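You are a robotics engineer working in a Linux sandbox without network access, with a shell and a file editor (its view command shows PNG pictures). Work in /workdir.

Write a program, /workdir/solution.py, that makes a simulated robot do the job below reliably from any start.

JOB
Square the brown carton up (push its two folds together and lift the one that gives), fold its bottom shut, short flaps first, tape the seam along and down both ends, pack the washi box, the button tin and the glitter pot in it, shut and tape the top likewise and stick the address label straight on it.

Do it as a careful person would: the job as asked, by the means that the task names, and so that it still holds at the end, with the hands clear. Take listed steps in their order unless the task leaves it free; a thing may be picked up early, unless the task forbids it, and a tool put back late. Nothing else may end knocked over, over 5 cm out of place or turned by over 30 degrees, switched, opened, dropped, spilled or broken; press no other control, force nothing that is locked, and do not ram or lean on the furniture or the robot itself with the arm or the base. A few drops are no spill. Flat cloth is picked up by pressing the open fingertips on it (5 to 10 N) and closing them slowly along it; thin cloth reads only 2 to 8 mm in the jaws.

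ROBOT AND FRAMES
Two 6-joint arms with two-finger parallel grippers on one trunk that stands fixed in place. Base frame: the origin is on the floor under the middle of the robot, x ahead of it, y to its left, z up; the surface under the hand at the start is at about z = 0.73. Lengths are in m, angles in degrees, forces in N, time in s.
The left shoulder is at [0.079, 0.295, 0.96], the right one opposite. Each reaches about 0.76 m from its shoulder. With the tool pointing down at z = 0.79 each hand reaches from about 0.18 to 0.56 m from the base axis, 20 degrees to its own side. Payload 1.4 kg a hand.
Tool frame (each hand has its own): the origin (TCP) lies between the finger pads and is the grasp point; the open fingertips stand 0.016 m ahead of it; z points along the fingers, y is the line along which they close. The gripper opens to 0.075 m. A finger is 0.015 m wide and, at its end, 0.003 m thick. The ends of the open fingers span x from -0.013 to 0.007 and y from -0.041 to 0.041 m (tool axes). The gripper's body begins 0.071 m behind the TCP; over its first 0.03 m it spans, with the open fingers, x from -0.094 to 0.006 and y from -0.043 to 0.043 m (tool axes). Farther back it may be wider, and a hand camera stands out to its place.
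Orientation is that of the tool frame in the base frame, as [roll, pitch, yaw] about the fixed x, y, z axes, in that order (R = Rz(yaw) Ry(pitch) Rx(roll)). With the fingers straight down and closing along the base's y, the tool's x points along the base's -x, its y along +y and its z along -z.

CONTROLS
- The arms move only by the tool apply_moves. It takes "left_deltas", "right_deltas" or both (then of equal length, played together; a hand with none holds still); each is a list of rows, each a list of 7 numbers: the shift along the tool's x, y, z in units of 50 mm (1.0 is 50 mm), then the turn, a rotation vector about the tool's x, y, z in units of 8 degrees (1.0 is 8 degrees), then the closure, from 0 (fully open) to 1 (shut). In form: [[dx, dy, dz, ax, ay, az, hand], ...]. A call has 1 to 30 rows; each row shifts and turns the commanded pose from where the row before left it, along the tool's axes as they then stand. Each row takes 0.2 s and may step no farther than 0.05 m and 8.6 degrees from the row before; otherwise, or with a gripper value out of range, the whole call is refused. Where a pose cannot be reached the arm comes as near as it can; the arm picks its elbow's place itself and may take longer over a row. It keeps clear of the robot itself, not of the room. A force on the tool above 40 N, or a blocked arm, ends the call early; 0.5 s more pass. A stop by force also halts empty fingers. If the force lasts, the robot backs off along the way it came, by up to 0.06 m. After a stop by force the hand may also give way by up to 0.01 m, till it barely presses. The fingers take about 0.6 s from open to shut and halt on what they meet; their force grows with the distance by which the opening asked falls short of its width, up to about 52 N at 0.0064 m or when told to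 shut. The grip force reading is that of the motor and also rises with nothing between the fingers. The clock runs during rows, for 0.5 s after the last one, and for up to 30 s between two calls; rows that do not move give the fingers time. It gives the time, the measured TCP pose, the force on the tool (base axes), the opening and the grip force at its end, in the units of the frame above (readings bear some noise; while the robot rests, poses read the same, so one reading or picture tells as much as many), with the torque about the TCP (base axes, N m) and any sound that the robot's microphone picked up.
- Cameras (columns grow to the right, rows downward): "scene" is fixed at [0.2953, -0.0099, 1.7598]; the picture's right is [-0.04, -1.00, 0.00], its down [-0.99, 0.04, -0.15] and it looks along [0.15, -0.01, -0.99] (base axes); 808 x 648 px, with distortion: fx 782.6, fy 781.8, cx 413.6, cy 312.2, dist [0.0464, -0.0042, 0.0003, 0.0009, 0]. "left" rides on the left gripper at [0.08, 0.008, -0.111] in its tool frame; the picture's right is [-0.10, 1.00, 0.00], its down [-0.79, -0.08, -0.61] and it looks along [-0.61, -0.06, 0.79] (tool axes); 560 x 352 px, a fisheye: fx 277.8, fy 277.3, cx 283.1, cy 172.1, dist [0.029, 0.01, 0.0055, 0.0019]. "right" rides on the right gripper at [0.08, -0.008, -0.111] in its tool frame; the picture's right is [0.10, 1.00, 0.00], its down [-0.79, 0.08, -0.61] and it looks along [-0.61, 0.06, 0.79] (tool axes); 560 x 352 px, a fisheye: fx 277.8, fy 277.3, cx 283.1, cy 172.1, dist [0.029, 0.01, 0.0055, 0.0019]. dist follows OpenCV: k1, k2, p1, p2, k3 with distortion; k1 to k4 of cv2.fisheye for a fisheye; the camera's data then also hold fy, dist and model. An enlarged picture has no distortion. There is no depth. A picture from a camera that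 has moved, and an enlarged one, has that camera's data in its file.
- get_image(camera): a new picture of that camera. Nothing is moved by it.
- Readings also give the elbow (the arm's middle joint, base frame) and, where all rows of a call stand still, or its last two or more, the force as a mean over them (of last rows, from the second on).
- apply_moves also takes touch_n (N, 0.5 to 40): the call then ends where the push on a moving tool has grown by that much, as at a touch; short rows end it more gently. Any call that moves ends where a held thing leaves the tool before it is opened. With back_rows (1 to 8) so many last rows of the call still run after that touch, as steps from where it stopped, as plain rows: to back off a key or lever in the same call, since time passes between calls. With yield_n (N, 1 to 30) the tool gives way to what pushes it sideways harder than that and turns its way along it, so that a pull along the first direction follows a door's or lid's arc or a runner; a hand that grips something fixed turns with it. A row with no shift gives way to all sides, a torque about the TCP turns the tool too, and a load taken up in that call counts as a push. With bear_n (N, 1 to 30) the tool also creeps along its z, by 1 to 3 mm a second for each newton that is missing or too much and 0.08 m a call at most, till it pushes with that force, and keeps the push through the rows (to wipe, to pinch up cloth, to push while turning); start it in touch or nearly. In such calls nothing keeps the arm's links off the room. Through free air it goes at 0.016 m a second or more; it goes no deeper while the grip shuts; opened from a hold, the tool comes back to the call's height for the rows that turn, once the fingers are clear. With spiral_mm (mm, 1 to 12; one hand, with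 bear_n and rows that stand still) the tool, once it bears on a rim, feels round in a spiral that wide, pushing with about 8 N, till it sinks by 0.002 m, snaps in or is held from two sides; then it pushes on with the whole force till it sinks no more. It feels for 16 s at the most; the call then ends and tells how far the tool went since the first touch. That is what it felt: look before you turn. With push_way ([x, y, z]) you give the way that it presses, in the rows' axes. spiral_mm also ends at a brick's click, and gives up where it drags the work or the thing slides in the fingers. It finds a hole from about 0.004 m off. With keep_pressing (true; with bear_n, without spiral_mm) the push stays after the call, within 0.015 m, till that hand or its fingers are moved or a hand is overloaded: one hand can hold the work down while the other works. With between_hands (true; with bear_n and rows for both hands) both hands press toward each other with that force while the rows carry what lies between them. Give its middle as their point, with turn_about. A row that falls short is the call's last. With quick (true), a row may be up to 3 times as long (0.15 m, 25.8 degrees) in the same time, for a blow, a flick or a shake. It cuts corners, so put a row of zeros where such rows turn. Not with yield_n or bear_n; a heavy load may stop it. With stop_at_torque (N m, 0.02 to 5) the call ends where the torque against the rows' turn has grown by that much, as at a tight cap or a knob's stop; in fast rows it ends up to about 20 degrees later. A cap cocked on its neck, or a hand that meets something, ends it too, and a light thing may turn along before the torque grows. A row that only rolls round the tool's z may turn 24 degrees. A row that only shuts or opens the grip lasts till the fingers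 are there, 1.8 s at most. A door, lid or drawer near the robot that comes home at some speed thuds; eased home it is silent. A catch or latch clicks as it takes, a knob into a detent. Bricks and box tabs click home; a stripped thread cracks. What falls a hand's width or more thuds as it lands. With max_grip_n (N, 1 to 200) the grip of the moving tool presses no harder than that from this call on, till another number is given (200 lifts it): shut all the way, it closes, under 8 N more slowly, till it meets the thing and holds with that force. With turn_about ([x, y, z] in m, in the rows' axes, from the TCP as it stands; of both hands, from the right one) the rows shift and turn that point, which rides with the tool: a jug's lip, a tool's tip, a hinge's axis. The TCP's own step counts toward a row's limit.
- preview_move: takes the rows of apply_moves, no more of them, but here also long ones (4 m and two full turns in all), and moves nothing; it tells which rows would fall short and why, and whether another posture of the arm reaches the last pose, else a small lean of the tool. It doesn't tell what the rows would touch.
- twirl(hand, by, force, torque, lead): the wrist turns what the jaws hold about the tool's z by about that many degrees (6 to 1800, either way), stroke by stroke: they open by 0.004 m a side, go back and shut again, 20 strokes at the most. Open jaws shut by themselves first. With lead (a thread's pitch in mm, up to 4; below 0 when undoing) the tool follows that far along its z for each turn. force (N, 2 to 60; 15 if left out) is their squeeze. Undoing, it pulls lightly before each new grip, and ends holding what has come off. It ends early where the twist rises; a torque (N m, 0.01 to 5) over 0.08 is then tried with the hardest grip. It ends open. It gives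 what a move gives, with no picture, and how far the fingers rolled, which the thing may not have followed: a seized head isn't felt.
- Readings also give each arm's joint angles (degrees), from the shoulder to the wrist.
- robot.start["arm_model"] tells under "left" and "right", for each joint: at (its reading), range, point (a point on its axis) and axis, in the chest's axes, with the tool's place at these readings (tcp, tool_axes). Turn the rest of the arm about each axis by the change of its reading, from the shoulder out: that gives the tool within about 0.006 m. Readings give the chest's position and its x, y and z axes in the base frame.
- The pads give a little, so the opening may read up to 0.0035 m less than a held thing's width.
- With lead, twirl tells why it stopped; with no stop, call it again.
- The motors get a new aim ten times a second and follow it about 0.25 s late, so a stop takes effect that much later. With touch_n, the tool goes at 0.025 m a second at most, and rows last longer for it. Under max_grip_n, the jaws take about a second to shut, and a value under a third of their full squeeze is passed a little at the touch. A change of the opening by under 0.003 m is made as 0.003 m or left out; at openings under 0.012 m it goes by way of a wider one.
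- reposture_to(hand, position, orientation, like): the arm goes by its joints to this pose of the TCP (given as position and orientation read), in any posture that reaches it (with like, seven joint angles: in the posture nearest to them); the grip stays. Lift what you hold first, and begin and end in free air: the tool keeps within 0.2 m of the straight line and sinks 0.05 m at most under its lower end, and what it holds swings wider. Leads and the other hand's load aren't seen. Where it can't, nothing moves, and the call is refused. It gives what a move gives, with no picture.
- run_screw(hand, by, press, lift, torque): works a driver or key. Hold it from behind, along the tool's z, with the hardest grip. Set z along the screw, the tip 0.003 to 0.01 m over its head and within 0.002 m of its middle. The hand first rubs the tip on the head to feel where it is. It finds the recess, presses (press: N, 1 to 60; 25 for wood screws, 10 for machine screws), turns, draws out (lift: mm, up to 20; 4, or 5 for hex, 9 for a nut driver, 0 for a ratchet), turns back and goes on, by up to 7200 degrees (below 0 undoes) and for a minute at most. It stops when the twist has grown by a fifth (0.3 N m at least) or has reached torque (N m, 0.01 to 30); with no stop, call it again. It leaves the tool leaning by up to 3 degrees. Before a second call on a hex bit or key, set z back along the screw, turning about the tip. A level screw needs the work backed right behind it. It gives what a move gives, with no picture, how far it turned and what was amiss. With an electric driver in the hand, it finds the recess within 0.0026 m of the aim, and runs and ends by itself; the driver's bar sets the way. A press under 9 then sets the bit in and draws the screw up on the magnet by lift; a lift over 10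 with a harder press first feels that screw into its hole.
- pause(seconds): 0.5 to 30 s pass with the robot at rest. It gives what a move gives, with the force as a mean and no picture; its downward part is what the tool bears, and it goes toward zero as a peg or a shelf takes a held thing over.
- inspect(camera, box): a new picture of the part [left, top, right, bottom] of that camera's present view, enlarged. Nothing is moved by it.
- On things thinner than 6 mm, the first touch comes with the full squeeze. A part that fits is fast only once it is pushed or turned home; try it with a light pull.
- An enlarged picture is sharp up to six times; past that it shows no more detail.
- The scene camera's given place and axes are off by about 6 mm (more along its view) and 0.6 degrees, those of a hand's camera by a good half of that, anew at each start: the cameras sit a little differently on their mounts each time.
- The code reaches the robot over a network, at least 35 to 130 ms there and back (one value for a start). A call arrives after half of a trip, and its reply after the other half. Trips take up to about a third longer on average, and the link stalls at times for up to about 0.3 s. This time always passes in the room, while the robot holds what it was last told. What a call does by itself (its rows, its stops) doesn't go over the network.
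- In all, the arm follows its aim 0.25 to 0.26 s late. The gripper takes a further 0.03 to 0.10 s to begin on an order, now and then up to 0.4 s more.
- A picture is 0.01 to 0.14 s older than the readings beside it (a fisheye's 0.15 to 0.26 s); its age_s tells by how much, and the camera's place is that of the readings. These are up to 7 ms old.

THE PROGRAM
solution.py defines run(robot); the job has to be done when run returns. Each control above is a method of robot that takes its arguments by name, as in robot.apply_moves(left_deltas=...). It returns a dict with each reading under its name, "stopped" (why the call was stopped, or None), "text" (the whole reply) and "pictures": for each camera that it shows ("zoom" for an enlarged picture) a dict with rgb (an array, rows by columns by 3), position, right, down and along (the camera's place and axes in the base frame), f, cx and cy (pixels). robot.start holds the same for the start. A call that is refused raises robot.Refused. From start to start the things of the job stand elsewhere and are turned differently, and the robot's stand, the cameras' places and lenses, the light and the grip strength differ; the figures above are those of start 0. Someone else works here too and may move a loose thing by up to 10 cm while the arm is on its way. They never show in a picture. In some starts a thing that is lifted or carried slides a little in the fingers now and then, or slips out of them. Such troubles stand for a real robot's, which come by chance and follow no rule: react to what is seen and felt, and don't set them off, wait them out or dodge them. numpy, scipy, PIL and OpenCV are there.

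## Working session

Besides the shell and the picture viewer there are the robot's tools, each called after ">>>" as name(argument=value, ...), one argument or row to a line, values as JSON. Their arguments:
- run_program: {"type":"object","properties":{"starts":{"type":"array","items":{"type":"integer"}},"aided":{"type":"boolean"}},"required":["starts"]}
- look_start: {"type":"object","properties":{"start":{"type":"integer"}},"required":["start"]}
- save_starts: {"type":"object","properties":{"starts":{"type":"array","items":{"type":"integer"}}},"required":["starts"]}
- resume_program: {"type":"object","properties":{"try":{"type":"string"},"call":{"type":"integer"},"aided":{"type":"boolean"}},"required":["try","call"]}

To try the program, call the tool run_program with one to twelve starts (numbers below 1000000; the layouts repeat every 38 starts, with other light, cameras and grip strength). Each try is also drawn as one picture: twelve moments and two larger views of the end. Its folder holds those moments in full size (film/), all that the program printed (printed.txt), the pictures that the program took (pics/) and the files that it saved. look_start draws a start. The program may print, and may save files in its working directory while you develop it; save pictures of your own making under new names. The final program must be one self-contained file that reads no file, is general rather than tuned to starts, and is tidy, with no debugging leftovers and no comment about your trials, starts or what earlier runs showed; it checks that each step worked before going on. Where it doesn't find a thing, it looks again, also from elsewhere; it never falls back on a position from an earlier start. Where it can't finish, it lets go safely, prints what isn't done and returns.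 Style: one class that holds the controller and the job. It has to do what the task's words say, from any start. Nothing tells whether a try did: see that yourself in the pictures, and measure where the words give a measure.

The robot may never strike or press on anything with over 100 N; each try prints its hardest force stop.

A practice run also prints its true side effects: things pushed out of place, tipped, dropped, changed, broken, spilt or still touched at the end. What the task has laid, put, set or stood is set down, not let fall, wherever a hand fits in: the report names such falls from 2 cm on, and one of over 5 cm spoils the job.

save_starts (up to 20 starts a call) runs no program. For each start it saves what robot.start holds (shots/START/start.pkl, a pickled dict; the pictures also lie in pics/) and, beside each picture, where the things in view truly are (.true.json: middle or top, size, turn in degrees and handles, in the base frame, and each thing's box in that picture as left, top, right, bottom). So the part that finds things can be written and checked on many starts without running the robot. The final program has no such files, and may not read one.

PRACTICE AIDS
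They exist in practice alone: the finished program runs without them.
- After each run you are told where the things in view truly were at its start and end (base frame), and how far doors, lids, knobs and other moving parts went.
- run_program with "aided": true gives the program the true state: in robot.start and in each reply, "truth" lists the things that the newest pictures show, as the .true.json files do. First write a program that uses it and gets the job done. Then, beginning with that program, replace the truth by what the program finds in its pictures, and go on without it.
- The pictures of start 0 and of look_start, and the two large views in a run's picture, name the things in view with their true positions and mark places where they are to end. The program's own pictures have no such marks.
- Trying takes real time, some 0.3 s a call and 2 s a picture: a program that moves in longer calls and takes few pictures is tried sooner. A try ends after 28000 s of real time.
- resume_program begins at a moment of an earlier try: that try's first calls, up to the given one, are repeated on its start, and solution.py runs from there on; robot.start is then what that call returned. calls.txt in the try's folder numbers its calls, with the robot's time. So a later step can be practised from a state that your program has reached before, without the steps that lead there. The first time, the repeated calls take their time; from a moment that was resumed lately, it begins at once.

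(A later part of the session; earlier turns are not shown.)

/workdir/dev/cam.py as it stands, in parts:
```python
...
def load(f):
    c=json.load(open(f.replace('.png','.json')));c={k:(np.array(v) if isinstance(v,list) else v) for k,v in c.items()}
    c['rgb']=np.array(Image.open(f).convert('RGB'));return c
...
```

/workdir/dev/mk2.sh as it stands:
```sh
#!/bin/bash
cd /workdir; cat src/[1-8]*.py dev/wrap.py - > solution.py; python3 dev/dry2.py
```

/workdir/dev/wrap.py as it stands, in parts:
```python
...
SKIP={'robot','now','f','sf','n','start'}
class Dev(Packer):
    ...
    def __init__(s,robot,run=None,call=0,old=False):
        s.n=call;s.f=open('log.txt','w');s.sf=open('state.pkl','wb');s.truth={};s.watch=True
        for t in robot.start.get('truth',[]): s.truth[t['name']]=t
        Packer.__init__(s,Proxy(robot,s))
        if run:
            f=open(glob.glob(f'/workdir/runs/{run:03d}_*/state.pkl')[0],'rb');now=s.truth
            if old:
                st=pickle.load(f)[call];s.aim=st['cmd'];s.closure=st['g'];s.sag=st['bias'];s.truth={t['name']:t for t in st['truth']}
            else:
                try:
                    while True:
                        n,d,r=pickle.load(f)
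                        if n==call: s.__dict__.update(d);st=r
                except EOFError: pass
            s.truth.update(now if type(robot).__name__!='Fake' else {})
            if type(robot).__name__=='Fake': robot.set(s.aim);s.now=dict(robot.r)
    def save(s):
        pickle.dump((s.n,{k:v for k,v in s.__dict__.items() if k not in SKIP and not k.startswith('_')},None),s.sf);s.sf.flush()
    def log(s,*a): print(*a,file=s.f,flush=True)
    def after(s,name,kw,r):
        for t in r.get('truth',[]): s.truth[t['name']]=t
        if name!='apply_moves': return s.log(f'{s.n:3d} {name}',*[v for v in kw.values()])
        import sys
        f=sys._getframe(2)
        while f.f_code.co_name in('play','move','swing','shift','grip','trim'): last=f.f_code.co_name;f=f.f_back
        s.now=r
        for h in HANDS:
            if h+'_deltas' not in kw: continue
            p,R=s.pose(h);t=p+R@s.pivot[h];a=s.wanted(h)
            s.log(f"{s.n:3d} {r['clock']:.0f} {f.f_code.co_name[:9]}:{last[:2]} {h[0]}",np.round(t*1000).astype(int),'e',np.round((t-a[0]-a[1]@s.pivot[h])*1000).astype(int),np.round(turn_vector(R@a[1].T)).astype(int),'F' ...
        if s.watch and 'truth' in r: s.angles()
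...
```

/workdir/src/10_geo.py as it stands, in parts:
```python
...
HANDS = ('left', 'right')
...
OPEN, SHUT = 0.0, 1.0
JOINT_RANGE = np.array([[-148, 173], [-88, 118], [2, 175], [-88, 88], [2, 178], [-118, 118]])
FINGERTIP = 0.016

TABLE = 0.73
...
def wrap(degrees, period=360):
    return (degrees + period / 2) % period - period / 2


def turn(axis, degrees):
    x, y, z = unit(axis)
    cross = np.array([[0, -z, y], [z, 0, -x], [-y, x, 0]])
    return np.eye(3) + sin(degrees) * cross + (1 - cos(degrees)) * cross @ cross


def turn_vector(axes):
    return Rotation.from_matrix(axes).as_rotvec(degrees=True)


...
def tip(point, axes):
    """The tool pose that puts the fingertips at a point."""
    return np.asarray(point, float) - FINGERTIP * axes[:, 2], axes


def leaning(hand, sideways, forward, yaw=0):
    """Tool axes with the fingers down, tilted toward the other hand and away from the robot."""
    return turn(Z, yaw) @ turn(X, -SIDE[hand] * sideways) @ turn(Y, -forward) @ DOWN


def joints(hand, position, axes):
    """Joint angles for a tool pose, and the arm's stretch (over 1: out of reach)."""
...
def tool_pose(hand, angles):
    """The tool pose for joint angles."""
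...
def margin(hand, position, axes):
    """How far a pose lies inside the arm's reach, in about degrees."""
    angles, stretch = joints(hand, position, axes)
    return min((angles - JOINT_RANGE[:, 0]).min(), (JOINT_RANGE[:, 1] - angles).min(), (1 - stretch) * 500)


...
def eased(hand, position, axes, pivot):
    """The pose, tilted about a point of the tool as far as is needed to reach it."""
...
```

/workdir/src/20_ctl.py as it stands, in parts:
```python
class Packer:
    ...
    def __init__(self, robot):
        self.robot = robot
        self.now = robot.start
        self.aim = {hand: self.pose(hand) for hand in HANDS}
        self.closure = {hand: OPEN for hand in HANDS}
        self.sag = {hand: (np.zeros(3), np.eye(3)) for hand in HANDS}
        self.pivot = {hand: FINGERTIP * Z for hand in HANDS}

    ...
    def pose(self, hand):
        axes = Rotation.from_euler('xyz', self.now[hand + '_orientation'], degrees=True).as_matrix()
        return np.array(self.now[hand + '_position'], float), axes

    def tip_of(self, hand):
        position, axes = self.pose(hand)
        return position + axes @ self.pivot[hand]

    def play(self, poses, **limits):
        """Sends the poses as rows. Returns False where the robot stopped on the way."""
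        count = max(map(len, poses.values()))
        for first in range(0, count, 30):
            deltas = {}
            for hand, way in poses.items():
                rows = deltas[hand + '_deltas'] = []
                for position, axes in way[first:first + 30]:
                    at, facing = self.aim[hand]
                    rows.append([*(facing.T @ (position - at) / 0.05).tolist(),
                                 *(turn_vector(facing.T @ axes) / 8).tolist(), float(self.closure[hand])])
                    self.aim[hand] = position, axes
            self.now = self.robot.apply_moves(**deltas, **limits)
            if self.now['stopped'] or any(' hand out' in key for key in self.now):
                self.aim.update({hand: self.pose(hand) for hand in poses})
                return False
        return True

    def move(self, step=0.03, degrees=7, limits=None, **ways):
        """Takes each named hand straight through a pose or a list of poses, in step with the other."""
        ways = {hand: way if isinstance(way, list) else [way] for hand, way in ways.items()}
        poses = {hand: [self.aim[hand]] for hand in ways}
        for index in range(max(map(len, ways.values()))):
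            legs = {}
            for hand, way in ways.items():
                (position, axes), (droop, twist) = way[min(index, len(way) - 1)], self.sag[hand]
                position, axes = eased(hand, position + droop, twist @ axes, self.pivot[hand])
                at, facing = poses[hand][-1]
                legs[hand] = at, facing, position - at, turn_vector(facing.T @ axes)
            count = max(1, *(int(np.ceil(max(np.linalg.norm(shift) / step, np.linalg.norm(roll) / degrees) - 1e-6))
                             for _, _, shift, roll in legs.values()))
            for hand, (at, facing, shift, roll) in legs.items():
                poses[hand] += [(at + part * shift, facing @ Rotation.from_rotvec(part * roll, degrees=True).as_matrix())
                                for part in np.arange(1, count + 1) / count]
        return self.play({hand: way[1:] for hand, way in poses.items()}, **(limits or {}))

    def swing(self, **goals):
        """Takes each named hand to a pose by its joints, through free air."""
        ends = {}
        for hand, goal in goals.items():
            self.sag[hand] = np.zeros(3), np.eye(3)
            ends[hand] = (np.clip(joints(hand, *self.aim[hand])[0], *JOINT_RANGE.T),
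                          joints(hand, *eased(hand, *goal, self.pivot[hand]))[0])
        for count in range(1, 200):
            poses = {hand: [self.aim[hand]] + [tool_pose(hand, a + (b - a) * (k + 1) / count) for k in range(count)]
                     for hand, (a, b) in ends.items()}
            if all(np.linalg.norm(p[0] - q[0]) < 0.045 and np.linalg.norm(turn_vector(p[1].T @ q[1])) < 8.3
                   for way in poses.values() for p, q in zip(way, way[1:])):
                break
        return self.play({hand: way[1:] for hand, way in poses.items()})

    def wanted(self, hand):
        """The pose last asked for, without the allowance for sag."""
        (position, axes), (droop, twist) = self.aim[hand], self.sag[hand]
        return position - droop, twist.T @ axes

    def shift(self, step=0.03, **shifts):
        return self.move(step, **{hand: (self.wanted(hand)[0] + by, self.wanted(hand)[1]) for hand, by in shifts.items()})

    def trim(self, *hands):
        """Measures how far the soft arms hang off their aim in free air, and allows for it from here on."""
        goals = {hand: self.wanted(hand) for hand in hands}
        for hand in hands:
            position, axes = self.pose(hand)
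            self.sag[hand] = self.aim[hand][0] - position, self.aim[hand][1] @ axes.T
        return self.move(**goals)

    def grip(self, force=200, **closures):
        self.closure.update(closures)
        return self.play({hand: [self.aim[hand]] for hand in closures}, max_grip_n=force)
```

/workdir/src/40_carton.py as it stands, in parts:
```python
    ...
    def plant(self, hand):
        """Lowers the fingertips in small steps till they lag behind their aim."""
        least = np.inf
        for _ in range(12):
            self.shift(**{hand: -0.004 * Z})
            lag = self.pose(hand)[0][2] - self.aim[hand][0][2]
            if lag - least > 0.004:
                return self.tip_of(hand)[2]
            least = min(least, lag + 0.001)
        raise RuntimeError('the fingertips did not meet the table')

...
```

```bash
cd /workdir; for r in 013 014 015 016; do echo == $r; sed -n '/^def run/,$p' runs/${r}_*/solution.py | head -20; dev/lg 100 125 $r | grep -v plant | head -30; done
```

```text
== 013
def run(robot):
    b=begin(robot)
    c=np.array([0.465,-0.049,0.73]);C=rot(Z,-2);ey=C@Y
    RL=C@rot(X,-10)@rot(Y,-25)@DOWN;RR=C@rot(X,3)@rot(Y,-15)@DOWN
    lf=c+0.11*ey
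    b.go(left=tip(lf+0.02*ey+0.12*Z,RL),right=tip(c-0.37*ey+0.12*Z,RR))
    b.go(left=tip(lf+0.018*ey+0.015*Z,RL),right=tip(c-0.37*ey+0.015*Z,RR))
    hover(b,'left');hover(b,'right',0.004)
    shift(b,'left',-0.09*ey,step=0.008);b.angles()
    c=np.array(b.truth['brown carton']['centre']);c[2]=0.73
    lf=c+0.11*ey;hinge=c-0.11*ey+0.003*Z;rf=c-0.27*ey
    RL=C@rot(X,-35)@rot(Y,-20)@DOWN
    b.go(left=tip(lf+0.012*ey+0.018*Z,RL));hover(b,'left',0.001)
    shift(b,'right',ey*((rf-b.pose('right')[0])@ey-0.004),step=0.005);b.angles()
    for i in range(6):
        b.go(right=(b.cmd['right'][0]+ey*0.01+0.0005*Z,),left=(b.cmd['left'][0]-ey*0.01+0.002*Z,),step=0.005);b.angles()
        if b.truth['brown carton left wall']['now']>4: break
    b.pic('left');b.pic('right');b.pic()
    for i in range(5):
        shift(b,'right',ey*0.004+0.012*Z,step=0.005);b.angles()
runs/013_start26
 1 4.6 l [458 83 865] e [-5 -1 1] [0 1 -1] F [-5 2 1] o 0.0 q [27, 29, 96, 29, 91, 26] 
 1 4.6 r [445 -419 865] e [-3 0 -1] [0 1 -1] F [-5 1 0] o 0.0 q [-18, 30, 93, 44, 84, -14] 
 2 6.3 l [458 83 761] e [-4 1 2] [1 1 -1] F [0 -1 3] o 0.0 q [27, 41, 103, 10, 92, 26] 
 2 6.3 r [443 -419 762] e [-5 0 2] [0 1 0] F [0 0 1] o 0.0 q [-18, 40, 101, 26, 83, -15] 
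 3 8.7 touch l [462 81 749] e [0 0 0] [0 0 0] F [-3 3 1] o 0.0 q [27, 43, 103, 7, 92, 26] stopped in row 9 (left hand): the f
 4 9.4 l [461 81 749] e [-1 0 -3] [0 0 0] F [3 -2 0] o 0.0 q [27, 43, 104, 7, 92, 27] 
 5 10.2 settle l [461 81 751] e [-1 0 -3] [0 0 0] F [4 -2 -2] o 0.0 q [27, 42, 104, 7, 92, 27] 
 6 13.2 touch r [446 -420 745] e [0 0 0] [0 0 0] F [5 0 3] o 0.0 q [-18, 43, 102, 22, 84, -15] stopped in row 12 (right hand)
 7 14.0 r [446 -421 746] e [0 -1 -2] [0 0 -1] F [4 -1 -2] o 0.0 q [-18, 43, 102, 22, 83, -15] 
 8 14.8 settle r [447 -421 747] e [1 -1 -4] [0 0 -1] F [1 -1 -3] o 0.0 q [-18, 42, 102, 22, 83, -15] 
 9 15.5 settle r [447 -421 750] e [1 -1 -2] [0 0 -1] F [3 -1 -2] o 0.0 q [-18, 42, 102, 22, 83, -15] 
 10 16.3 settle r [447 -422 750] e [1 -1 -1] [0 0 -1] F [2 1 -1] o 0.0 q [-18, 42, 102, 22, 83, -15] 
 11 19.2 l [460 -10 753] e [1 -1 -1] [0 -1 -1] F [-3 4 3] o 0.0 q [37, 50, 89, 15, 96, 35] 
 wall 2 B(l,r,f,b) [0, ?, 0, 0] T [0, ?, 0, 0] ([0.463, -0.119, 0.732], -92.0, 0)
 12 20.8 l [460 16 753] e [-2 4 -7] [2 0 0] F [3 -2 0] o 0.0 q [26, 47, 102, -3, 71, 36] 
 13 22.1 touch l [461 13 754] e [0 0 0] [0 0 0] F [-1 1 -1] o 0.0 q [26, 48, 102, -5, 70, 36] stopped in row 4 (left hand): t
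 14 22.9 l [463 12 756] e [2 0 -1] [0 0 0] F [-2 1 -1] o 0.0 q [26, 48, 102, -5, 69, 37] 
 15 23.7 settle l [462 12 756] e [2 -1 0] [0 0 0] F [-3 1 1] o 0.0 q [26, 48, 102, -5, 69, 37] 
 16 24.4 settle l [464 12 756] e [3 -1 2] [0 0 0] F [-4 1 3] o 0.0 q [26, 48, 102, -5, 69, 37] 
 17 25.2 settle l [464 12 756] e [3 -1 3] [0 0 0] F [-3 2 3] o 0.0 q [26, 48, 102, -5, 69, 37] 
 18 26.9 r [445 -391 748] e [-2 0 -3] [0 0 0] F [5 -1 -3] o 0.0 q [-15, 41, 104, 21, 84, -12] 
 wall 2 B(l,r,f,b) [0, ?, 0, 0] T [0, ?, 0, 0] ([0.463, -0.119, 0.732], -92.0, 0)
 19 28.1 l [462 2 758] e [2 -1 3] [-1 0 0] F [-4 2 2] o 0.0 q [27, 48, 101, -5, 69, 38] 
 19 28.1 r [446 -384 748] e [-1 -2 -3] [0 0 0] F [5 -2 -2] o 0.0 q [-13, 41, 105, 20, 85, -10] 
 wall 2 B(l,r,f,b) [0, ?, 0, 0] T [0, ?, 0, 0] ([0.463, -0.113, 0.732], -91.0, 0)
 20 29.3 l [462 -10 760] e [2 -2 3] [-1 0 -1] F [-3 2 1] o 0.0 q [28, 48, 100, -4, 70, 39] 
 20 29.3 r [446 -374 749] e [-2 -2 -3] [0 0 0] F [6 -2 -2] o 0.0 q [-12, 40, 106, 20, 85, -9] 
 wall 2 B(l,r,f,b) [0, ?, 0, 0] T [0, ?, 0, 0] ([0.465, -0.103, 0.732], -92.0, 0)
 21 30.4 l [461 -19 763] e [2 -2 4] [-1 0 -1] F [-5 3 1] o 0.0 q [29, 49, 98, -4, 70, 40] 
== 014
def run(robot):
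    b=begin(robot)
    c=np.array([0.465,-0.049,0.73]);C=rot(Z,-2);ey=C@Y
    RL=C@rot(X,-10)@rot(Y,-25)@DOWN;RR=C@rot(X,3)@rot(Y,-15)@DOWN
    lf=c+0.11*ey
    b.go(left=tip(lf+0.02*ey+0.12*Z,RL),right=tip(c-0.37*ey+0.12*Z,RR))
    b.go(left=tip(lf+0.018*ey+0.012*Z,RL),right=tip(c-0.37*ey+0.012*Z,RR))
    hover(b,'left');hover(b,'right',0.004)
    shift(b,'left',-0.09*ey,step=0.008);b.angles()
    c=np.array(b.truth['brown carton']['centre']);c[2]=0.73
    lf=c+0.11*ey;hinge=c-0.11*ey+0.003*Z;rf=c-0.27*ey
    RL=C@rot(X,-30)@rot(Y,-20)@DOWN
    b.go(left=tip(lf+0.012*ey+0.012*Z,RL));plant(b,'left')
    shift(b,'right',ey*((rf-b.pose('right')[0])@ey+0.004),step=0.005);b.angles()
    for i in range(7):
        b.go(right=(b.cmd['right'][0]+ey*0.012+0.0005*Z,),left=(b.cmd['left'][0]-ey*0.004,),step=0.005);b.angles()
        if b.truth['brown carton left wall']['now']>4: break
    b.pic('left');b.pic('right');b.pic()
    for i in range(5):
        shift(b,'right',ey*0.002+0.012*Z,step=0.005);b.angles()
runs/014_start26
 1 4.6 l [458 83 865] e [-5 -1 1] [0 1 -1] F [-5 2 1] o 0.0 q [27, 29, 96, 29, 91, 26] 
 1 4.6 r [445 -419 865] e [-3 0 -1] [0 1 -1] F [-5 1 0] o 0.0 q [-18, 30, 93, 44, 84, -14] 
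 2 6.3 l [458 83 758] e [-5 1 2] [1 1 -1] F [0 -1 3] o 0.0 q [27, 41, 103, 10, 92, 26] 
 2 6.3 r [443 -419 760] e [-5 0 2] [0 1 0] F [0 0 2] o 0.0 q [-18, 41, 102, 25, 83, -15] 
 8 10.9 l [461 81 749] e [-2 -1 -1] [0 1 -1] F [4 -2 1] o 0.0 q [27, 43, 103, 7, 91, 26] 
 14 15.6 r [448 -420 748] e [0 0 -2] [0 0 0] F [1 0 -1] o 0.0 q [-18, 42, 102, 22, 83, -15] 
 15 18.5 l [460 -9 752] e [0 -1 2] [0 0 -1] F [-5 4 3] o 0.0 q [37, 50, 88, 15, 96, 35] 
 wall 2 B(l,r,f,b) [0, ?, 0, 0] T [0, ?, 0, 0] ([0.463, -0.118, 0.732], -91.0, 0)
 16 19.9 l [460 16 750] e [-2 4 -5] [2 0 1] F [4 -1 -3] o 0.0 q [28, 48, 99, 2, 75, 36] 
 20 24.4 r [446 -384 748] e [-3 -1 -2] [0 0 1] F [6 -2 -2] o 0.0 q [-14, 41, 105, 21, 84, -11] 
 wall 2 B(l,r,f,b) [0, ?, 0, 0] T [0, ?, 0, 0] ([0.463, -0.114, 0.732], -91.0, 0)
 21 25.5 l [460 11 746] e [-2 3 3] [0 1 0] F [-7 10 12] o 0.0 q [28, 49, 99, 1, 74, 36] 
 21 25.5 r [447 -373 749] e [-3 -2 -2] [0 1 1] F [4 -2 -2] o 0.0 q [-12, 40, 105, 21, 85, -10] 
 wall 2 B(l,r,f,b) [0, ?, 0, 0] T [0, ?, 0, 0] ([0.464, -0.103, 0.732], -92.0, 0)
 22 26.7 l [460 10 746] e [-2 6 3] [1 1 0] F [-7 13 16] o 0.0 q [28, 49, 98, 2, 74, 36] 
 22 26.7 r [448 -371 750] e [-2 -12 -2] [-3 0 1] F [4 -6 -3] o 0.0 q [-10, 40, 106, 20, 88, -9] 
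 wall 2 B(l,r,f,b) [0, ?, 0, 0] T [0, ?, 0, 0] ([0.465, -0.102, 0.732], -91.0, 0)
 23 27.8 l [460 9 746] e [-2 10 3] [2 1 0] F [-7 15 19] o 0.0 q [28, 49, 98, 3, 75, 36] 
 23 27.8 r [449 -370 751] e [-2 -22 -1] [-6 1 1] F [4 -10 -2] o 0.0 q [-9, 40, 106, 19, 91, -8] 
 wall 2 B(l,r,f,b) [0, ?, 0, 0] T [0, ?, 0, 0] ([0.465, -0.102, 0.733], -91.0, 0)
 24 29.0 l [459 8 746] e [-2 13 3] [2 1 0] F [-5 18 24] o 0.0 q [28, 49, 97, 4, 76, 36] 
 24 29.0 r [450 -368 753] e [-1 -33 0] [-9 0 1] F [3 -14 -2] o 0.0 q [-7, 39, 107, 19, 94, -8] 
 wall 2 B(l,r,f,b) [0, ?, 0, 0] T [0, ?, 0, 0] ([0.465, -0.102, 0.733], -91.0, 1)
 25 30.2 l [459 8 745] e [-3 16 2] [3 1 0] F [-7 21 25] o 0.0 q [29, 50, 96, 5, 76, 36] 
 25 30.2 r [450 -366 754] e [-1 -43 1] [-12 1 1] F [3 -18 -2] o 0.0 q [-6, 39, 107, 18, 97, -7] 
 wall 2 B(l,r,f,b) [0, ?, 0, 0] T [0, ?, 0, 0] ([0.465, -0.102, 0.734], -91.0, 1)
 26 31.4 l [459 7 746] e [-3 19 3] [4 2 0] F [-8 23 28] o 0.0 q [29, 50, 96, 6, 77, 36] 
 26 31.4 r [450 -365 757] e [-2 -54 4] [-15 0 1] F [4 -21 -1] o 0.0 q [-4, 39, 107, 18, 100, -6] 
 wall 2 B(l,r,f,b) [0, ?, 0, 0] T [0, ?, 0, 0] ([0.465, -0.102, 0.735], -91.0, 1)
== 015
def run(robot):
    b=begin(robot)
    t=b.truth['brown carton'];c=np.array(t['centre']);c[2]=0.73;C=rot(Z,t['yaw']+90);ey=C@Y
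    RL=C@rot(X,-32)@rot(Y,-10)@DOWN;RR=C@rot(X,32)@rot(Y,-5)@DOWN
    lf=c+0.11*ey;rf=c-0.27*ey
    b.go(left=tip(lf+0.02*ey+0.15*Z,RL),right=tip(rf-0.02*ey+0.15*Z,RR))
    b.go(left=tip(lf+0.02*ey+0.012*Z,RL),right=tip(rf-0.02*ey+0.012*Z,RR))
    plant(b,'left');hover(b,'right',0.006)
    b.pic();b.angles()
    shift(b,'right',ey*0.035,step=0.005);b.angles()
    for i in range(8):
        shift(b,'right',ey*0.008+0.0005*Z,step=0.005);b.show('',['left']);b.angles()
        if b.truth['brown carton left wall']['now']>4: break
    for i in range(4):
        shift(b,'right',0.012*Z,step=0.005);b.angles()
    b.pic()
runs/015_start22
 1 3.9 l [482 47 893] e [-1 3 -1] [1 0 0] F [0 0 0] o 0.0 q [21, 41, 74, 44, 65, 27] 
 1 3.9 r [480 -395 893] e [3 -3 0] [-1 0 -1] F [-8 3 -1] o 0.0 q [-22, 56, 47, 84, 59, -21] 
 2 5.9 l [481 45 756] e [-2 1 0] [1 1 0] F [1 0 3] o 0.0 q [21, 54, 84, 20, 65, 28] 
 2 5.9 r [475 -393 759] e [-3 -1 4] [0 1 0] F [-1 -1 2] o 0.0 q [-22, 64, 62, 61, 59, -22] 
 11 13.2 r [479 -391 753] e [1 1 -2] [0 0 0] F [1 -1 -2] o 0.0 q [-22, 65, 62, 60, 58, -22] 
 wall 2 B(l,r,f,b) [0, ?, 0, 0] T [0, ?, 0, 0] ([0.484, -0.094, 0.732], -91.0, 0)
 13 15.3 r [477 -358 754] e [-1 -1 -1] [0 0 1] F [6 -4 -2] o 0.0 q [-18, 62, 69, 55, 58, -18] 
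 wall 2 B(l,r,f,b) [0, ?, 0, 0] T [0, ?, 0, 0] ([0.486, -0.08, 0.732], -91.0, 0)
 14 16.3 r [477 -350 753] e [-2 -1 -3] [0 0 1] F [6 -3 -2] o 0.0 q [-17, 61, 71, 53, 58, -17] 
 14 16.3 l [481 44 746] e [-2 -1 7] [-1 1 0] F [-4 6 10] o 0.0 q [20, 56, 84, 18, 63, 28] 
 wall 2 B(l,r,f,b) [0, ?, 0, 0] T [0, ?, 0, 0] ([0.486, -0.072, 0.732], -92.0, 0)
 15 17.2 r [477 -348 753] e [-1 -7 -4] [-2 0 1] F [5 -6 -1] o 0.0 q [-17, 60, 72, 52, 59, -16] 
 15 17.2 l [481 44 746] e [-2 -1 7] [-1 1 0] F [-5 5 11] o 0.0 q [20, 56, 84, 18, 63, 28] 
 wall 2 B(l,r,f,b) [0, ?, 0, 0] T [0, ?, 0, 0] ([0.486, -0.072, 0.732], -92.0, 0)
 16 18.2 r [478 -347 752] e [-1 -14 -5] [-3 0 1] F [5 -9 0] o 0.0 q [-16, 59, 73, 51, 61, -16] 
 16 18.2 l [481 44 746] e [-2 -1 7] [-1 1 0] F [-4 4 10] o 0.0 q [20, 56, 84, 18, 63, 28] 
 wall 2 B(l,r,f,b) [0, ?, 0, 0] T [0, ?, 0, 0] ([0.486, -0.072, 0.732], -92.0, 0)
 17 19.2 r [478 -345 752] e [0 -20 -6] [-5 -1 1] F [4 -11 2] o 0.0 q [-15, 58, 74, 49, 62, -15] 
 17 19.2 l [481 44 746] e [-2 -1 7] [-1 1 0] F [-4 6 10] o 0.0 q [20, 56, 84, 18, 63, 28] 
 wall 2 B(l,r,f,b) [0, ?, 0, 0] T [0, ?, 0, 0] ([0.486, -0.072, 0.732], -92.0, 0)
 18 20.2 r [478 -344 751] e [0 -26 -7] [-7 -1 2] F [2 -15 3] o 0.0 q [-15, 58, 76, 48, 64, -14] 
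 18 20.2 l [481 44 746] e [-2 -1 7] [-1 1 0] F [-4 5 12] o 0.0 q [20, 56, 84, 18, 63, 28] 
 wall 2 B(l,r,f,b) [0, ?, 0, 0] T [0, ?, 0, 0] ([0.486, -0.072, 0.732], -92.0, 0)
 19 21.1 r [480 -342 750] e [1 -32 -9] [-8 -1 2] F [2 -17 4] o 0.0 q [-14, 57, 77, 46, 65, -14] 
 19 21.1 l [481 44 746] e [-2 0 7] [-1 1 0] F [-5 6 11] o 0.0 q [20, 56, 84, 18, 63, 28] 
 wall 2 B(l,r,f,b) [0, ?, 0, 0] T [0, ?, 0, 0] ([0.487, -0.071, 0.733], -91.0, 1)
 20 22.1 r [482 -339 748] e [3 -37 -11] [-10 -2 2] F [0 -16 5] o 0.0 q [-13, 56, 78, 45, 67, -13] 
 20 22.1 l [481 45 746] e [-2 0 7] [-1 1 0] F [-5 7 11] o 0.0 q [20, 56, 84, 19, 63, 28] 
 wall 2 B(l,r,f,b) [0, ?, 0, 0] T [0, ?, 0, 0] ([0.487, -0.069, 0.735], -91.0, 2)
== 016
def run(robot):
    b=begin(robot)
    square(b)
    b.pic()
    b.go(right=(b.pose('right')[0]+[0,-0.04,0.04],),step=0.01);b.angles()
    robot.pause(seconds=3);b.pic();b.angles()
    shift(b,'left',[0,0.03,0.15]);b.pic();b.angles()
runs/016_start22
 1 3.9 l [482 47 893] e [-1 3 -1] [1 0 0] F [0 0 0] o 0.0 q [21, 41, 74, 44, 65, 27] 
 1 3.9 r [480 -395 893] e [3 -3 0] [-1 0 -1] F [-8 3 -1] o 0.0 q [-22, 56, 47, 84, 59, -21] 
 2 5.9 l [481 45 756] e [-2 1 0] [1 1 0] F [1 0 3] o 0.0 q [21, 54, 84, 20, 65, 28] 
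 2 5.9 r [475 -393 759] e [-3 -1 4] [0 1 0] F [-1 -1 2] o 0.0 q [-22, 64, 62, 61, 59, -22] 
 11 13.2 r [479 -391 753] e [1 1 -2] [0 0 0] F [1 -1 -2] o 0.0 q [-22, 65, 62, 60, 58, -22] 
 12 15.4 r [476 -353 754] e [-2 -1 -2] [0 0 1] F [6 -4 -2] o 0.0 q [-18, 61, 70, 54, 58, -17] 
 13 17.8 r [480 -342 750] e [1 -30 -9] [-8 -1 2] F [2 -14 3] o 0.0 q [-14, 57, 76, 47, 65, -14] 
 wall 2 B(l,r,f,b) [0, ?, 0, 0] T [0, ?, 0, 0] ([0.487, -0.071, 0.733], -91.0, 1)
 14 19.0 r [492 -340 766] e [11 -36 -14] [-10 -4 2] F [5 -15 -2] o 0.0 q [-13, 55, 76, 46, 66, -14] 
 wall 2 B(l,r,f,b) [0, ?, 0, 0] T [0, ?, 0, 0] ([0.49, -0.071, 0.738], -89.0, 1)
 15 20.3 r [487 -337 790] e [7 -32 -15] [-9 -2 2] F [1 -11 -2] o 0.0 q [-13, 52, 75, 51, 66, -13] 
 wall 16 B(l,r,f,b) [0, ?, 0, 0] T [0, ?, 0, 0] ([0.489, -0.071, 0.733], -90.0, 1)
 16 21.5 r [487 -328 817] e [6 -27 -12] [-7 -2 1] F [1 -9 -1] o 0.0 q [-12, 50, 74, 55, 64, -12] 
 wall 26 B(l,r,f,b) [0, ?, 0, 0] T [0, ?, 0, 0] ([0.489, -0.071, 0.733], -90.0, 1)
 17 23.1 r [487 -306 849] e [6 -26 -9] [-7 -2 1] F [1 -12 4] o 0.0 q [-10, 46, 73, 58, 64, -9] 
 wall 40 B(l,r,f,b) [0, ?, 0, 0] T [0, ?, 0, 0] ([0.489, -0.071, 0.733], -90.0, 1)
 18 24.6 r [487 -270 879] e [6 -20 -2] [-5 -2 0] F [2 -10 12] o 0.0 q [-6, 42, 73, 60, 62, -4] 
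 wall 58 B(l,r,f,b) [0, ?, 0, 0] T [0, ?, 0, 0] ([0.489, -0.071, 0.734], -90.0, 1)
 19 26.6 r [488 -211 903] e [5 0 6] [1 -2 0] F [4 -3 8] o 0.0 q [-1, 40, 73, 58, 57, 4] 
 wall 83 B(l,r,f,b) [0, ?, 0, 0] T [0, ?, 0, 0] ([0.489, -0.071, 0.734], -90.0, 1)
 20 28.4 r [486 -169 906] e [2 1 3] [1 -1 0] F [2 -4 5] o 0.0 q [5, 40, 73, 57, 58, 10] 
 wall 98 B(l,r,f,b) [0, ?, 1, 0] T [0, ?, 0, 0] ([0.488, -0.072, 0.735], -90.0, 2)
 22 30.2 r [488 -211 945] e [2 -2 -1] [0 -1 -1] F [-6 2 -1] o 0.0 q [0, 41, 62, 70, 59, 5] 
 wall 33 B(l,r,f,b) [0, 0, 1, 0] T [0, 0, 1, 0] ([0.485, -0.075, 0.732], -92.0, 0)
 wall 33 B(l,r,f,b) [0, 0, 1, 0] T [0, 0, 1, 0] ([0.485, -0.075, 0.732], -92.0, 0)
 24 35.9 l [486 74 886] e [3 0 -3] [0 -1 1] F [0 0 -2] o 0.0 q [17, 40, 78, 41, 64, 24] 
 wall 33 B(l,r,f,b) [0, 0, 1, 0] T [0, 0, 1, 0] ([0.485, -0.075, 0.732], -92.0, 0)
```

```bash
cd /workdir; cat > tmp/e.py <<'E'
exec(open('/workdir/src/10_geo.py').read())
import pickle,glob
np.set_printoptions(precision=2,suppress=True,linewidth=200)
def jac(h,q):
    p,R=tool_pose(h,q);J=[]
    for i in range(6):
        d=q.copy();d[i]+=0.01;p2,R2=tool_pose(h,d);J.append(np.r_[(p2-p)/np.radians(0.01),turn_vector(R2@R.T)/0.01])
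    return np.array(J).T
D=[];T=[]
for r in range(32,40):
    st=pickle.load(open(glob.glob(f'runs/{r:03d}_*/state.pkl')[0],'rb'))
    for n,s in st.items():
        if s.get('stopped'): continue
        for h in HANDS:
            qc=joints(h,*s['cmd'][h])[0];q=np.delete(s[h+'_joint angles'],2)
            if margin(h,*s['cmd'][h])<1: continue
            D.append(q-qc);T.append(jac(h,q).T@np.r_[s[h+'_contact_force'],s[h+'_moment']])
D=np.radians(D);T=np.array(T)
for i in range(6):
    a=np.polyfit(T[:,i],D[:,i],1);print(i+1,'K',round(1/a[0],1),'off',round(np.degrees(a[1]),2),'res deg',np.degrees(np.std(D[:,i]-np.polyval(a,T[:,i]))).round(2),'tau sd',T[:,i].std().round(2))
E
python3 tmp/e.py
```

```text
1 K 842.6 off 0.02 res deg 0.47 tau sd 0.65
2 K -2068.8 off -0.96 res deg 0.79 tau sd 2.5
3 K 5689.5 off -0.3 res deg 0.69 tau sd 2.36
4 K 28.4 off 1.98 res deg 2.37 tau sd 1.18
5 K 54.7 off -0.66 res deg 1.41 tau sd 0.47
6 K 11.7 off 0.72 res deg 1.32 tau sd 0.33
```

```bash
cd /workdir; python3 - <<'E'
s=open('dev/wrap.py').read()
s=s.replace("not k.startswith('_')},None)","not k.startswith('_')},{k:v for k,v in s.now.items() if k not in('pictures','text','truth','arm_model')})")
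open('dev/wrap.py','w').write(s)
E
dev/mk2.sh <<'E'
def run(robot):
    b=Dev(robot);b.watch=False;b.closure.update(left=SHUT,right=SHUT)
    for h,p in(('right',[0.42,-0.45,0.73]),('left',[0.42,0.1,0.73])):
        R=leaning(h,0,0);p=np.array(p)
        if h=='right': p=np.array([0.33,-0.42,0.73])
        b.swing(**{h:tip(p+0.1*Z,R)});b.move(**{h:tip(p+0.01*Z,R)})
        for dz in(0,-0.01,-0.02,-0.03): b.move(**{h:tip(p+dz*Z,R)})
        for d in(X,Y):
            for k in(1,2,1,0,-1,-2,-1,0): b.move(**{h:tip(p-0.03*Z+0.015*k*d,R)})
        for k in(10,20,0,-10,-20,0): b.move(**{h:tip(p-0.03*Z,turn(Z,k)@R)})
        b.move(**{h:tip(p+0.15*Z,R)})
E
```

```text
dry ok 58 calls 55 s
```

>>> run_program(
  starts=[22],
)

```text
start 22: the program ran to its end; ended at 60 s after 58 calls; force stops 17, the hardest at 49 N; side effects: none; picture: runs/044_start22/film.png
truly, at the start (base frame, m): brown carton middle [0.484, -0.094, 0.732], turned -91.0 degrees; washi box middle [0.57, 0.227, 0.75], turned -108.0 degrees; brown carton inside top [0.442, -0.094, 0.813], turned -91.0 degrees; button tin middle [0.664, 0.248, 0.752], turned -95.0 degrees; glitter pot middle [0.641, 0.162, 0.761], turned -105.0 degrees; address label middle [0.765, 0.175, 0.811], turned -105.0 degrees; brown carton left bottom flap middle [0.4, -0.063, 0.738], turned to 0.0 degrees (shut 90.0, open 0.0); brown carton front bottom flap middle [0.395, -0.093, 0.732], turned to 0.0 degrees (shut 90.0, open 0.0); brown carton back bottom flap middle [0.393, -0.253, 0.741], turned to 0.0 degrees (shut 90.0, open 0.0); brown carton left wall middle [0.485, -0.064, 0.738], turned to 2.0 degrees (shut 90.0, open 0.0); brown carton back wall middle [0.482, -0.254, 0.741], turned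 to 178.0 degrees (shut 90.0, open 0.0); brown carton left top flap middle [0.57, -0.065, 0.738], turned to 0.0 degrees (shut 90.0, open 0.0); brown carton front top flap middle [0.573, -0.095, 0.732], turned to 0.0 degrees (shut 90.0, open 0.0); brown carton back top flap middle [0.571, -0.255, 0.741], turned to 0.0 degrees (shut 90.0, open 0.0)
truly, at the end (base frame, m): brown carton middle [0.484, -0.094, 0.732], turned -91.0 degrees; washi box middle [0.57, 0.227, 0.75], turned -108.0 degrees; brown carton inside top [0.442, -0.094, 0.813], turned -91.0 degrees; button tin middle [0.664, 0.248, 0.752], turned -95.0 degrees; glitter pot middle [0.641, 0.162, 0.761], turned -105.0 degrees; address label middle [0.765, 0.175, 0.811], turned -105.0 degrees; brown carton left bottom flap middle [0.4, -0.063, 0.738], turned to 0.0 degrees (shut 90.0, open 0.0); brown carton right bottom flap middle [0.397, -0.283, 0.735], turned to -0.0 degrees (shut 90.0, open 0.0); brown carton left wall middle [0.485, -0.064, 0.738], turned to 2.0 degrees (shut 90.0, open 0.0); brown carton back bottom flap middle [0.393, -0.253, 0.741], turned to 0.0 degrees (shut 90.0, open 0.0); brown carton front bottom flap middle [0.395, -0.093, 0.732], turned to 0.0 degrees (shut 90.0, open 0.0); brown carton left top flap middle [0.57, -0.065, 0.738], turned to 0.0 degrees (shut 90.0, open 0.0); brown carton back wall middle [0.482, -0.254, 0.741], turned to 178.0 degrees (shut 90.0, open 0.0); brown carton front top flap middle [0.573, -0.095, 0.732], turned to 0.0 degrees (shut 90.0, open 0.0); red tape gun middle [0.569, -0.476, 0.759], turned -17.0 degrees; card mat middle [0.696, 0.193, 0.733], turned -105.0 degrees
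truly, parts that move: brown carton left bottom flap turns from 90 (shut) to 0 (open) degrees: 0 at the start, 0 to 0 on the way, 0 at the end; brown carton front bottom flap turns from 90 (shut) to 0 (open) degrees: 0 at the start, 0 to 0 on the way, 0 at the end; brown carton back bottom flap turns from 90 (shut) to 0 (open) degrees: 0 at the start, 0 to 0 on the way, 0 at the end; brown carton left wall turns from 90 (shut) to 0 (open) degrees: 2 at the start, 2 to 2 on the way, 2 at the end; brown carton back wall turns from 90 (shut) to 0 (open) degrees: 178 at the start, 178 to 178 on the way, 178 at the end; brown carton left top flap turns from 90 (shut) to 0 (open) degrees: 0 at the start, 0 to 0 on the way, 0 at the end; brown carton front top flap turns from 90 (shut) to 0 (open) degrees: 0 at the start, 0 to 0 on the way, 0 at the end; brown carton back top flap turns from 90 (shut) to 0 (open) degrees: 0 at the start, 0 to 0 on the way, 0 at the end
```

```bash
cd /workdir; cat > tmp/e.py <<'E'
exec(open('/workdir/src/10_geo.py').read())
import pickle,glob
np.set_printoptions(precision=2,suppress=True,linewidth=200)
def jac(h,q):
    p,R=tool_pose(h,q);J=[]
    for i in range(6):
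        d=q.copy();d[i]+=0.01;p2,R2=tool_pose(h,d);J.append(np.r_[(p2-p)/np.radians(0.01),turn_vector(R2@R.T)/0.01])
    return np.array(J).T
D=[];T=[]
f=open('runs/044_start22/state.pkl','rb')
try:
    while True:
        n,d,s=pickle.load(f)
        for h in HANDS:
            qc=joints(h,*d['aim'][h])[0];q=np.delete(s[h+'_joint angles'],2)
            if np.linalg.norm(s[h+'_contact_force'])<8: continue
            D.append(q-qc);T.append(jac(h,q).T@np.r_[s[h+'_contact_force'],s[h+'_moment']])
            if len(D)%4==0: print(n,h,D[-1],T[-1],np.array(s[h+'_contact_force']))
except EOFError: pass
D=np.radians(D);T=np.array(T)
for i in range(6):
    a=np.polyfit(T[:,i],D[:,i],1);print(i+1,'K',round(1/a[0],1),'off',round(np.degrees(a[1]),2),'res deg',np.degrees(np.std(D[:,i]-np.polyval(a,T[:,i]))).round(2),'tau sd',T[:,i].std().round(2))
E
python3 tmp/e.py
```

```text
9 right [ 0.82  1.21 -4.47  8.25  2.4   1.32] [-0.18 -6.17 -2.59  0.7   0.31  0.05] [ 0.  -0.4 20.7]
20 right [-2.14  0.58 -1.47  4.6  -0.8  -1.14] [ 0.52 -0.22  1.84  1.43 -0.28  0.19] [-4.4  4.4  5.1]
35 left [ 1.08 -5.12  5.2   1.92 -0.8   0.98] [ -0.54 -13.01  -5.58   1.51  -0.34  -0.04] [-0.1  1.5 33.6]
39 left [-0.91  0.81 -6.67  8.56 -1.8  -1.21] [ -1.08 -13.69  -6.85   0.72  -0.32   0.03] [ 3.9  0.7 33.3]
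43 left [ 1.8  -2.67 -2.21  5.27 -1.4   1.4 ] [-0.56 -6.1  -3.83 -0.44 -0.07 -0.01] [ 4.  -0.6 13.4]
47 left [-2.52 -4.65  2.26  3.39 -3.4  -2.22] [-0.63 -5.81 -3.75 -0.51 -0.04  0.03] [ 4.3 -0.6 12.5]
51 left [ 1.3  -1.94 -3.52  7.16 -0.4  -9.2 ] [-0.15 -3.77 -1.34  0.7  -0.15 -0.03] [-1.1  1.  10.2]
55 left [-1.48 -3.29 -0.5   5.49 -1.8  13.02] [-0.63 -5.62 -2.33  0.76  0.   -0.14] [ 0.1  1.9 14.6]
1 K 149.3 off 0.11 res deg 1.48 tau sd 0.62
2 K 840.9 off -1.26 res deg 3.29 tau sd 3.86
3 K 213.1 off 0.31 res deg 4.3 tau sd 2.61
4 K 60.4 off 3.54 res deg 5.82 tau sd 0.85
5 K 12.9 off -0.51 res deg 1.79 tau sd 0.35
6 K -11.9 off 0.66 res deg 6.11 tau sd 0.08
```

```bash
cd /workdir; cat > tmp/e.py <<'E'
exec(open('/workdir/src/10_geo.py').read())
import re,glob
np.set_printoptions(precision=2,suppress=True,linewidth=200)
def jac(h,q):
    p,R=tool_pose(h,q);J=[]
    for i in range(6):
        d=q.copy();d[i]+=0.01;p2,R2=tool_pose(h,d);J.append(np.r_[(p2-p)/np.radians(0.01),turn_vector(R2@R.T)/0.01])
    return np.array(J).T
D=[];T=[]
for r in(13,14,15,16,17,20,22,23,24,25,26,30,32,33,34,35,36):
    for line in open(glob.glob(f'runs/{r:03d}_*/log.txt')[0]):
        if 'stopped' in line or 'out' in line: break
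        m=re.search(r' ([lr])  \[.*?\] e \[(.*?)\] \[(.*?)\] F \[(.*?)\] o (\S+) q \[(.*?)\]',line)
        if not m or (r>=32 and m[1]=='r'): continue
        h={'l':'left','r':'right'}[m[1]];e,w,F=[np.array(m[i].split(),float) for i in(2,3,4)];q=np.array(m[6].split(','),float)
        p,R=tool_pose(h,q);qc=joints(h,p-e/1000,Rotation.from_rotvec(-w,degrees=True).as_matrix()@R)[0]
        D.append(q-qc);T.append(jac(h,q).T@np.r_[F,np.cross(0.014*R[:,2],F)])
D=np.radians(D);T=np.array(T);print(len(D))
for i in range(6):
    a=np.polyfit(T[:,i],D[:,i],1);print(i+1,'K',round(1/a[0],1),'off',round(np.degrees(a[1]),2),'res deg',np.degrees(np.std(D[:,i]-np.polyval(a,T[:,i]))).round(2),'tau sd',T[:,i].std().round(2),np.corrcoef(T[:,i],D[:,i])[0,1].round(2))
E
python3 tmp/e.py
```

```text
238
1 K 339.0 off 0.09 res deg 0.23 tau sd 2.03 0.84
2 K 505.1 off -0.34 res deg 0.67 tau sd 2.35 0.37
3 K 413.0 off 0.31 res deg 0.92 tau sd 1.83 0.27
4 K 73.6 off -0.04 res deg 2.07 tau sd 1.12 0.39
5 K 17.3 off 0.26 res deg 1.17 tau sd 0.82 0.92
6 K 13.9 off -0.11 res deg 1.05 tau sd 0.23 0.68
```

```bash
cd /workdir
python3 - <<'E'
s=open('src/10_geo.py').read()
s=s.replace("FINGERTIP = 0.016","STIFFNESS = np.array([300, 300, 300, 25, 14, 12])\nFINGERTIP = 0.016")
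s+='''

def pushing(hand, position, axes, pivot, force):
    """The aim at which the soft arm, held up at this pose, pushes with a force at a point of the tool."""
    if not np.any(force):
        return position, axes
    angles = joints(hand, position, axes)[0]
    points = [p + a @ pivot for p, a in (tool_pose(hand, angles + step) for step in np.vstack([np.zeros(6), np.eye(6)]))]
    torque = np.degrees(points[1:] - points[0]) @ force
    return tool_pose(hand, np.clip(angles + np.degrees(torque / STIFFNESS), *(JOINT_RANGE + [1, -1]).T))
'''
open('src/10_geo.py','w').write(s)
s=open('src/20_ctl.py').read()
s=s.replace("""        self.sag = {hand: (np.zeros(3), np.eye(3)) for hand in HANDS}
""","""        self.goal = dict(self.aim)
        self.sag = {hand: (np.zeros(3), np.eye(3)) for hand in HANDS}
        self.push = {hand: np.zeros(3) for hand in HANDS}
""")
s=s.replace("""                self.aim.update({hand: self.pose(hand) for hand in poses})
""","""                for hand in poses:
                    self.aim[hand] = self.goal[hand] = self.pose(hand)
""")
s=s.replace("""                (position, axes), (droop, twist) = way[min(index, len(way) - 1)], self.sag[hand]
                position, axes = eased(hand, position + droop, twist @ axes, self.pivot[hand])
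""","""                position, axes, *push = way[min(index, len(way) - 1)]
                self.push[hand] = push[0] if push else self.push[hand]
                self.goal[hand] = position, axes = eased(hand, position, axes, self.pivot[hand])
                droop, twist = self.sag[hand]
                position, axes = eased(hand, position + droop, twist @ axes, self.pivot[hand])
                position, axes = pushing(hand, position, axes, self.pivot[hand], self.push[hand])
""")
s=s.replace('''in step with the other."""''','''in step with the other.

        A pose may carry a third item, the force with which the hand pushes from there on."""''')
s=s.replace("""            self.sag[hand] = np.zeros(3), np.eye(3)
            ends[hand] = (np.clip(joints(hand, *self.aim[hand])[0], *JOINT_RANGE.T),
                          joints(hand, *eased(hand, *goal, self.pivot[hand]))[0])
""","""            self.sag[hand], self.push[hand] = (np.zeros(3), np.eye(3)), np.zeros(3)
            self.goal[hand] = eased(hand, *goal[:2], self.pivot[hand])
            ends[hand] = np.clip(joints(hand, *self.aim[hand])[0], *JOINT_RANGE.T), joints(hand, *self.goal[hand])[0]
""")
a=s.index("    def wanted");b=s.index("    def grip")
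s=s[:a]+'''    def shift(self, step=0.03, **shifts):
        return self.move(step, **{hand: (self.goal[hand][0] + by, self.goal[hand][1]) for hand, by in shifts.items()})

    def lag(self, hand):
        """How far the working point is off its goal."""
        position, axes = self.goal[hand]
        return self.tip_of(hand) - position - axes @ self.pivot[hand]

    def trim(self, *hands):
        """Measures how far the soft arms hang off their goal in free air, and allows for it from here on."""
        for hand in hands:
            (position, axes), (wanted, facing), (droop, twist) = self.pose(hand), self.goal[hand], self.sag[hand]
            self.sag[hand] = droop + 0.8 * (wanted - position), twist @ Rotation.from_rotvec(
                0.8 * turn_vector(facing @ axes.T), degrees=True).as_matrix()
        return self.move(**{hand: self.goal[hand] for hand in hands})

'''+s[b:]
open('src/20_ctl.py','w').write(s)
s=open('dev/wrap.py').read()
s=s.replace("a=s.wanted(h)","a=s.goal[h]")
s=s.replace("s.sag=st['bias'];","s.sag=st['bias'];s.goal=dict(s.aim);")
open('dev/wrap.py','w').write(s)
s=open('src/40_carton.py').read()
s=s.replace("lag = self.pose(hand)[0][2] - self.aim[hand][0][2]","lag = self.lag(hand)[2]")
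open('src/40_carton.py','w').write(s)
E
dev/mk2.sh <<'E'
def run(robot):
    b=Dev(robot);b.watch=False;b.closure.update(left=SHUT,right=SHUT);log=b.log;b.log=lambda *a:None;SKIP.add('log')
    for ll,rl,h in((15,0,0.004),(30,0,0.004),(30,15,0.003),(15,25,0.007),(30,25,0.004),(30,25,0.007)):
        t=b.truth['brown carton'];yaw=t['yaw']+90;middle=np.array([*t['centre'][:2],TABLE]);along=turn(Z,yaw)@Y
        axes={'left':leaning('left',ll,0,yaw),'right':leaning('right',rl,0,yaw)}
        spot={'left':middle+0.116*along,'right':middle-0.285*along}
        b.move(**{k:(*tip(spot[k]+0.025*Z,axes[k]),0*Z) for k in HANDS});b.trim(*HANDS)
        b.shift(left=-0.018*Z,right=-0.018*Z)
        floor={k:b.plant(k) for k in HANDS}
        b.move(right=tip(spot['right']+(floor['right']+0.002+h-TABLE)*Z,axes['right']))
        for _ in range(8):
            if -b.lag('right')@along>0.01: break
            b.shift(0.007,right=0.01*along+0.7*(floor['right']+h-b.tip_of('right')[2])*Z)
        p=b.tip_of('right');q=b.tip_of('left');z=p[2]-floor['right'];p[2]=b.goal['right'][0][2]+0.016*axes['right'][2,2];out=[]
        for f,up in((10,0),(10,0.014),(16,0.014),(22,0.014),(28,0.014),(28,0.028)):
            b.move(0.012,4,right=(*tip(p+up*Z,axes['right']),f*along),left=(*tip(q,axes['left']),-0.7*f*along-8*Z))
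            w=b.truth.get('brown carton left wall',{}).get('now')
            out.append(f"{round(b.now['right_contact_force'][1])}N {np.round(b.lag('right')*1000)} L{np.round(b.lag('left')*1000)} w{w} t{b.truth['brown carton']['tilt']} {b.now['stopped'] or ''}")
            if w and w>3: break
        log(b.n,'left',ll,'right',rl,h,'z',round(z*1000,1),'\n   '+'\n   '.join(out))
        b.move(0.012,4,right=(*tip(p,axes['right']),0*Z),left=(*tip(q,axes['left']),0*Z))
        b.shift(right=-0.02*along);b.shift(left=0.012*along+0.035*Z,right=0.02*Z)
E
```

```text
dry ok 162 calls 162 s
```

>>> run_program(
  starts=[22],
  aided=true,
)

```text
start 22: the program ran to its end; ended at 144 s after 150 calls; force stops 0; side effects: none; picture: runs/045_start22/film.png
truly, at the start (base frame, m): brown carton middle [0.484, -0.094, 0.732], turned -91.0 degrees; washi box middle [0.57, 0.227, 0.75], turned -108.0 degrees; brown carton inside top [0.442, -0.094, 0.813], turned -91.0 degrees; button tin middle [0.664, 0.248, 0.752], turned -95.0 degrees; glitter pot middle [0.641, 0.162, 0.761], turned -105.0 degrees; address label middle [0.765, 0.175, 0.811], turned -105.0 degrees; brown carton left bottom flap middle [0.4, -0.063, 0.738], turned to 0.0 degrees (shut 90.0, open 0.0); brown carton front bottom flap middle [0.395, -0.093, 0.732], turned to 0.0 degrees (shut 90.0, open 0.0); brown carton back bottom flap middle [0.393, -0.253, 0.741], turned to 0.0 degrees (shut 90.0, open 0.0); brown carton left wall middle [0.485, -0.064, 0.738], turned to 2.0 degrees (shut 90.0, open 0.0); brown carton back wall middle [0.482, -0.254, 0.741], turned to 178.0 degrees (shut 90.0, open 0.0); brown carton left top flap middle [0.57, -0.065, 0.738], turned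 to 0.0 degrees (shut 90.0, open 0.0); brown carton front top flap middle [0.573, -0.095, 0.732], turned to 0.0 degrees (shut 90.0, open 0.0); brown carton back top flap middle [0.571, -0.255, 0.741], turned to 0.0 degrees (shut 90.0, open 0.0)
truly, at the end (base frame, m): brown carton middle [0.483, -0.042, 0.732], turned -90.0 degrees; washi box middle [0.57, 0.227, 0.75], turned -108.0 degrees; brown carton inside top [0.441, -0.042, 0.813], turned -90.0 degrees; button tin middle [0.664, 0.248, 0.752], turned -95.0 degrees; glitter pot middle [0.641, 0.162, 0.761], turned -105.0 degrees; address label middle [0.765, 0.175, 0.811], turned -105.0 degrees; brown carton left wall middle [0.483, -0.012, 0.738], turned to 2.0 degrees (shut 90.0, open 0.0); brown carton right wall middle [0.482, -0.232, 0.735], turned to 2.0 degrees (shut 90.0, open 0.0); brown carton left top flap middle [0.568, -0.012, 0.738], turned to 0.1 degrees (shut 90.0, open 0.0); brown carton left bottom flap middle [0.398, -0.011, 0.738], turned to 0.1 degrees (shut 90.0, open 0.0); brown carton right bottom flap middle [0.397, -0.231, 0.735], turned to 0.1 degrees (shut 90.0, open 0.0); brown carton back wall middle [0.482, -0.202, 0.741], turned to 178.0 degrees (shut 90.0, open 0.0); brown carton front top flap middle [0.572, -0.042, 0.732], turned to 0.3 degrees (shut 90.0, open 0.0); brown carton back bottom flap middle [0.393, -0.201, 0.741], turned to 0.2 degrees (shut 90.0, open 0.0); brown carton front bottom flap middle [0.394, -0.041, 0.732], turned to 0.2 degrees (shut 90.0, open 0.0); brown carton back top flap middle [0.571, -0.202, 0.741], turned to 0.1 degrees (shut 90.0, open 0.0)
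truly, parts that move: brown carton left bottom flap turns from 90 (shut) to 0 (open) degrees: 0 at the start, 0 to 0.1 on the way, 0.1 at the end; brown carton front bottom flap turns from 90 (shut) to 0 (open) degrees: 0 at the start, 0 to 0.3 on the way, 0.2 at the end; brown carton back bottom flap turns from 90 (shut) to 0 (open) degrees: 0 at the start, 0 to 0.2 on the way, 0.2 at the end; brown carton left wall turns from 90 (shut) to 0 (open) degrees: 2 at the start, 2 to 7.5 on the way, 2 at the end; brown carton back wall turns from 90 (shut) to 0 (open) degrees: 178 at the start, 172.5 to 178 on the way, 178 at the end; brown carton left top flap turns from 90 (shut) to 0 (open) degrees: 0 at the start, 0 to 0.1 on the way, 0.1 at the end; brown carton front top flap turns from 90 (shut) to 0 (open) degrees: 0 at the start, 0 to 0.3 on the way, 0.3 at the end; brown carton back top flap turns from 90 (shut) to 0 (open) degrees: 0 at the start, 0 to 0.1 on the way, 0.1 at the end
```

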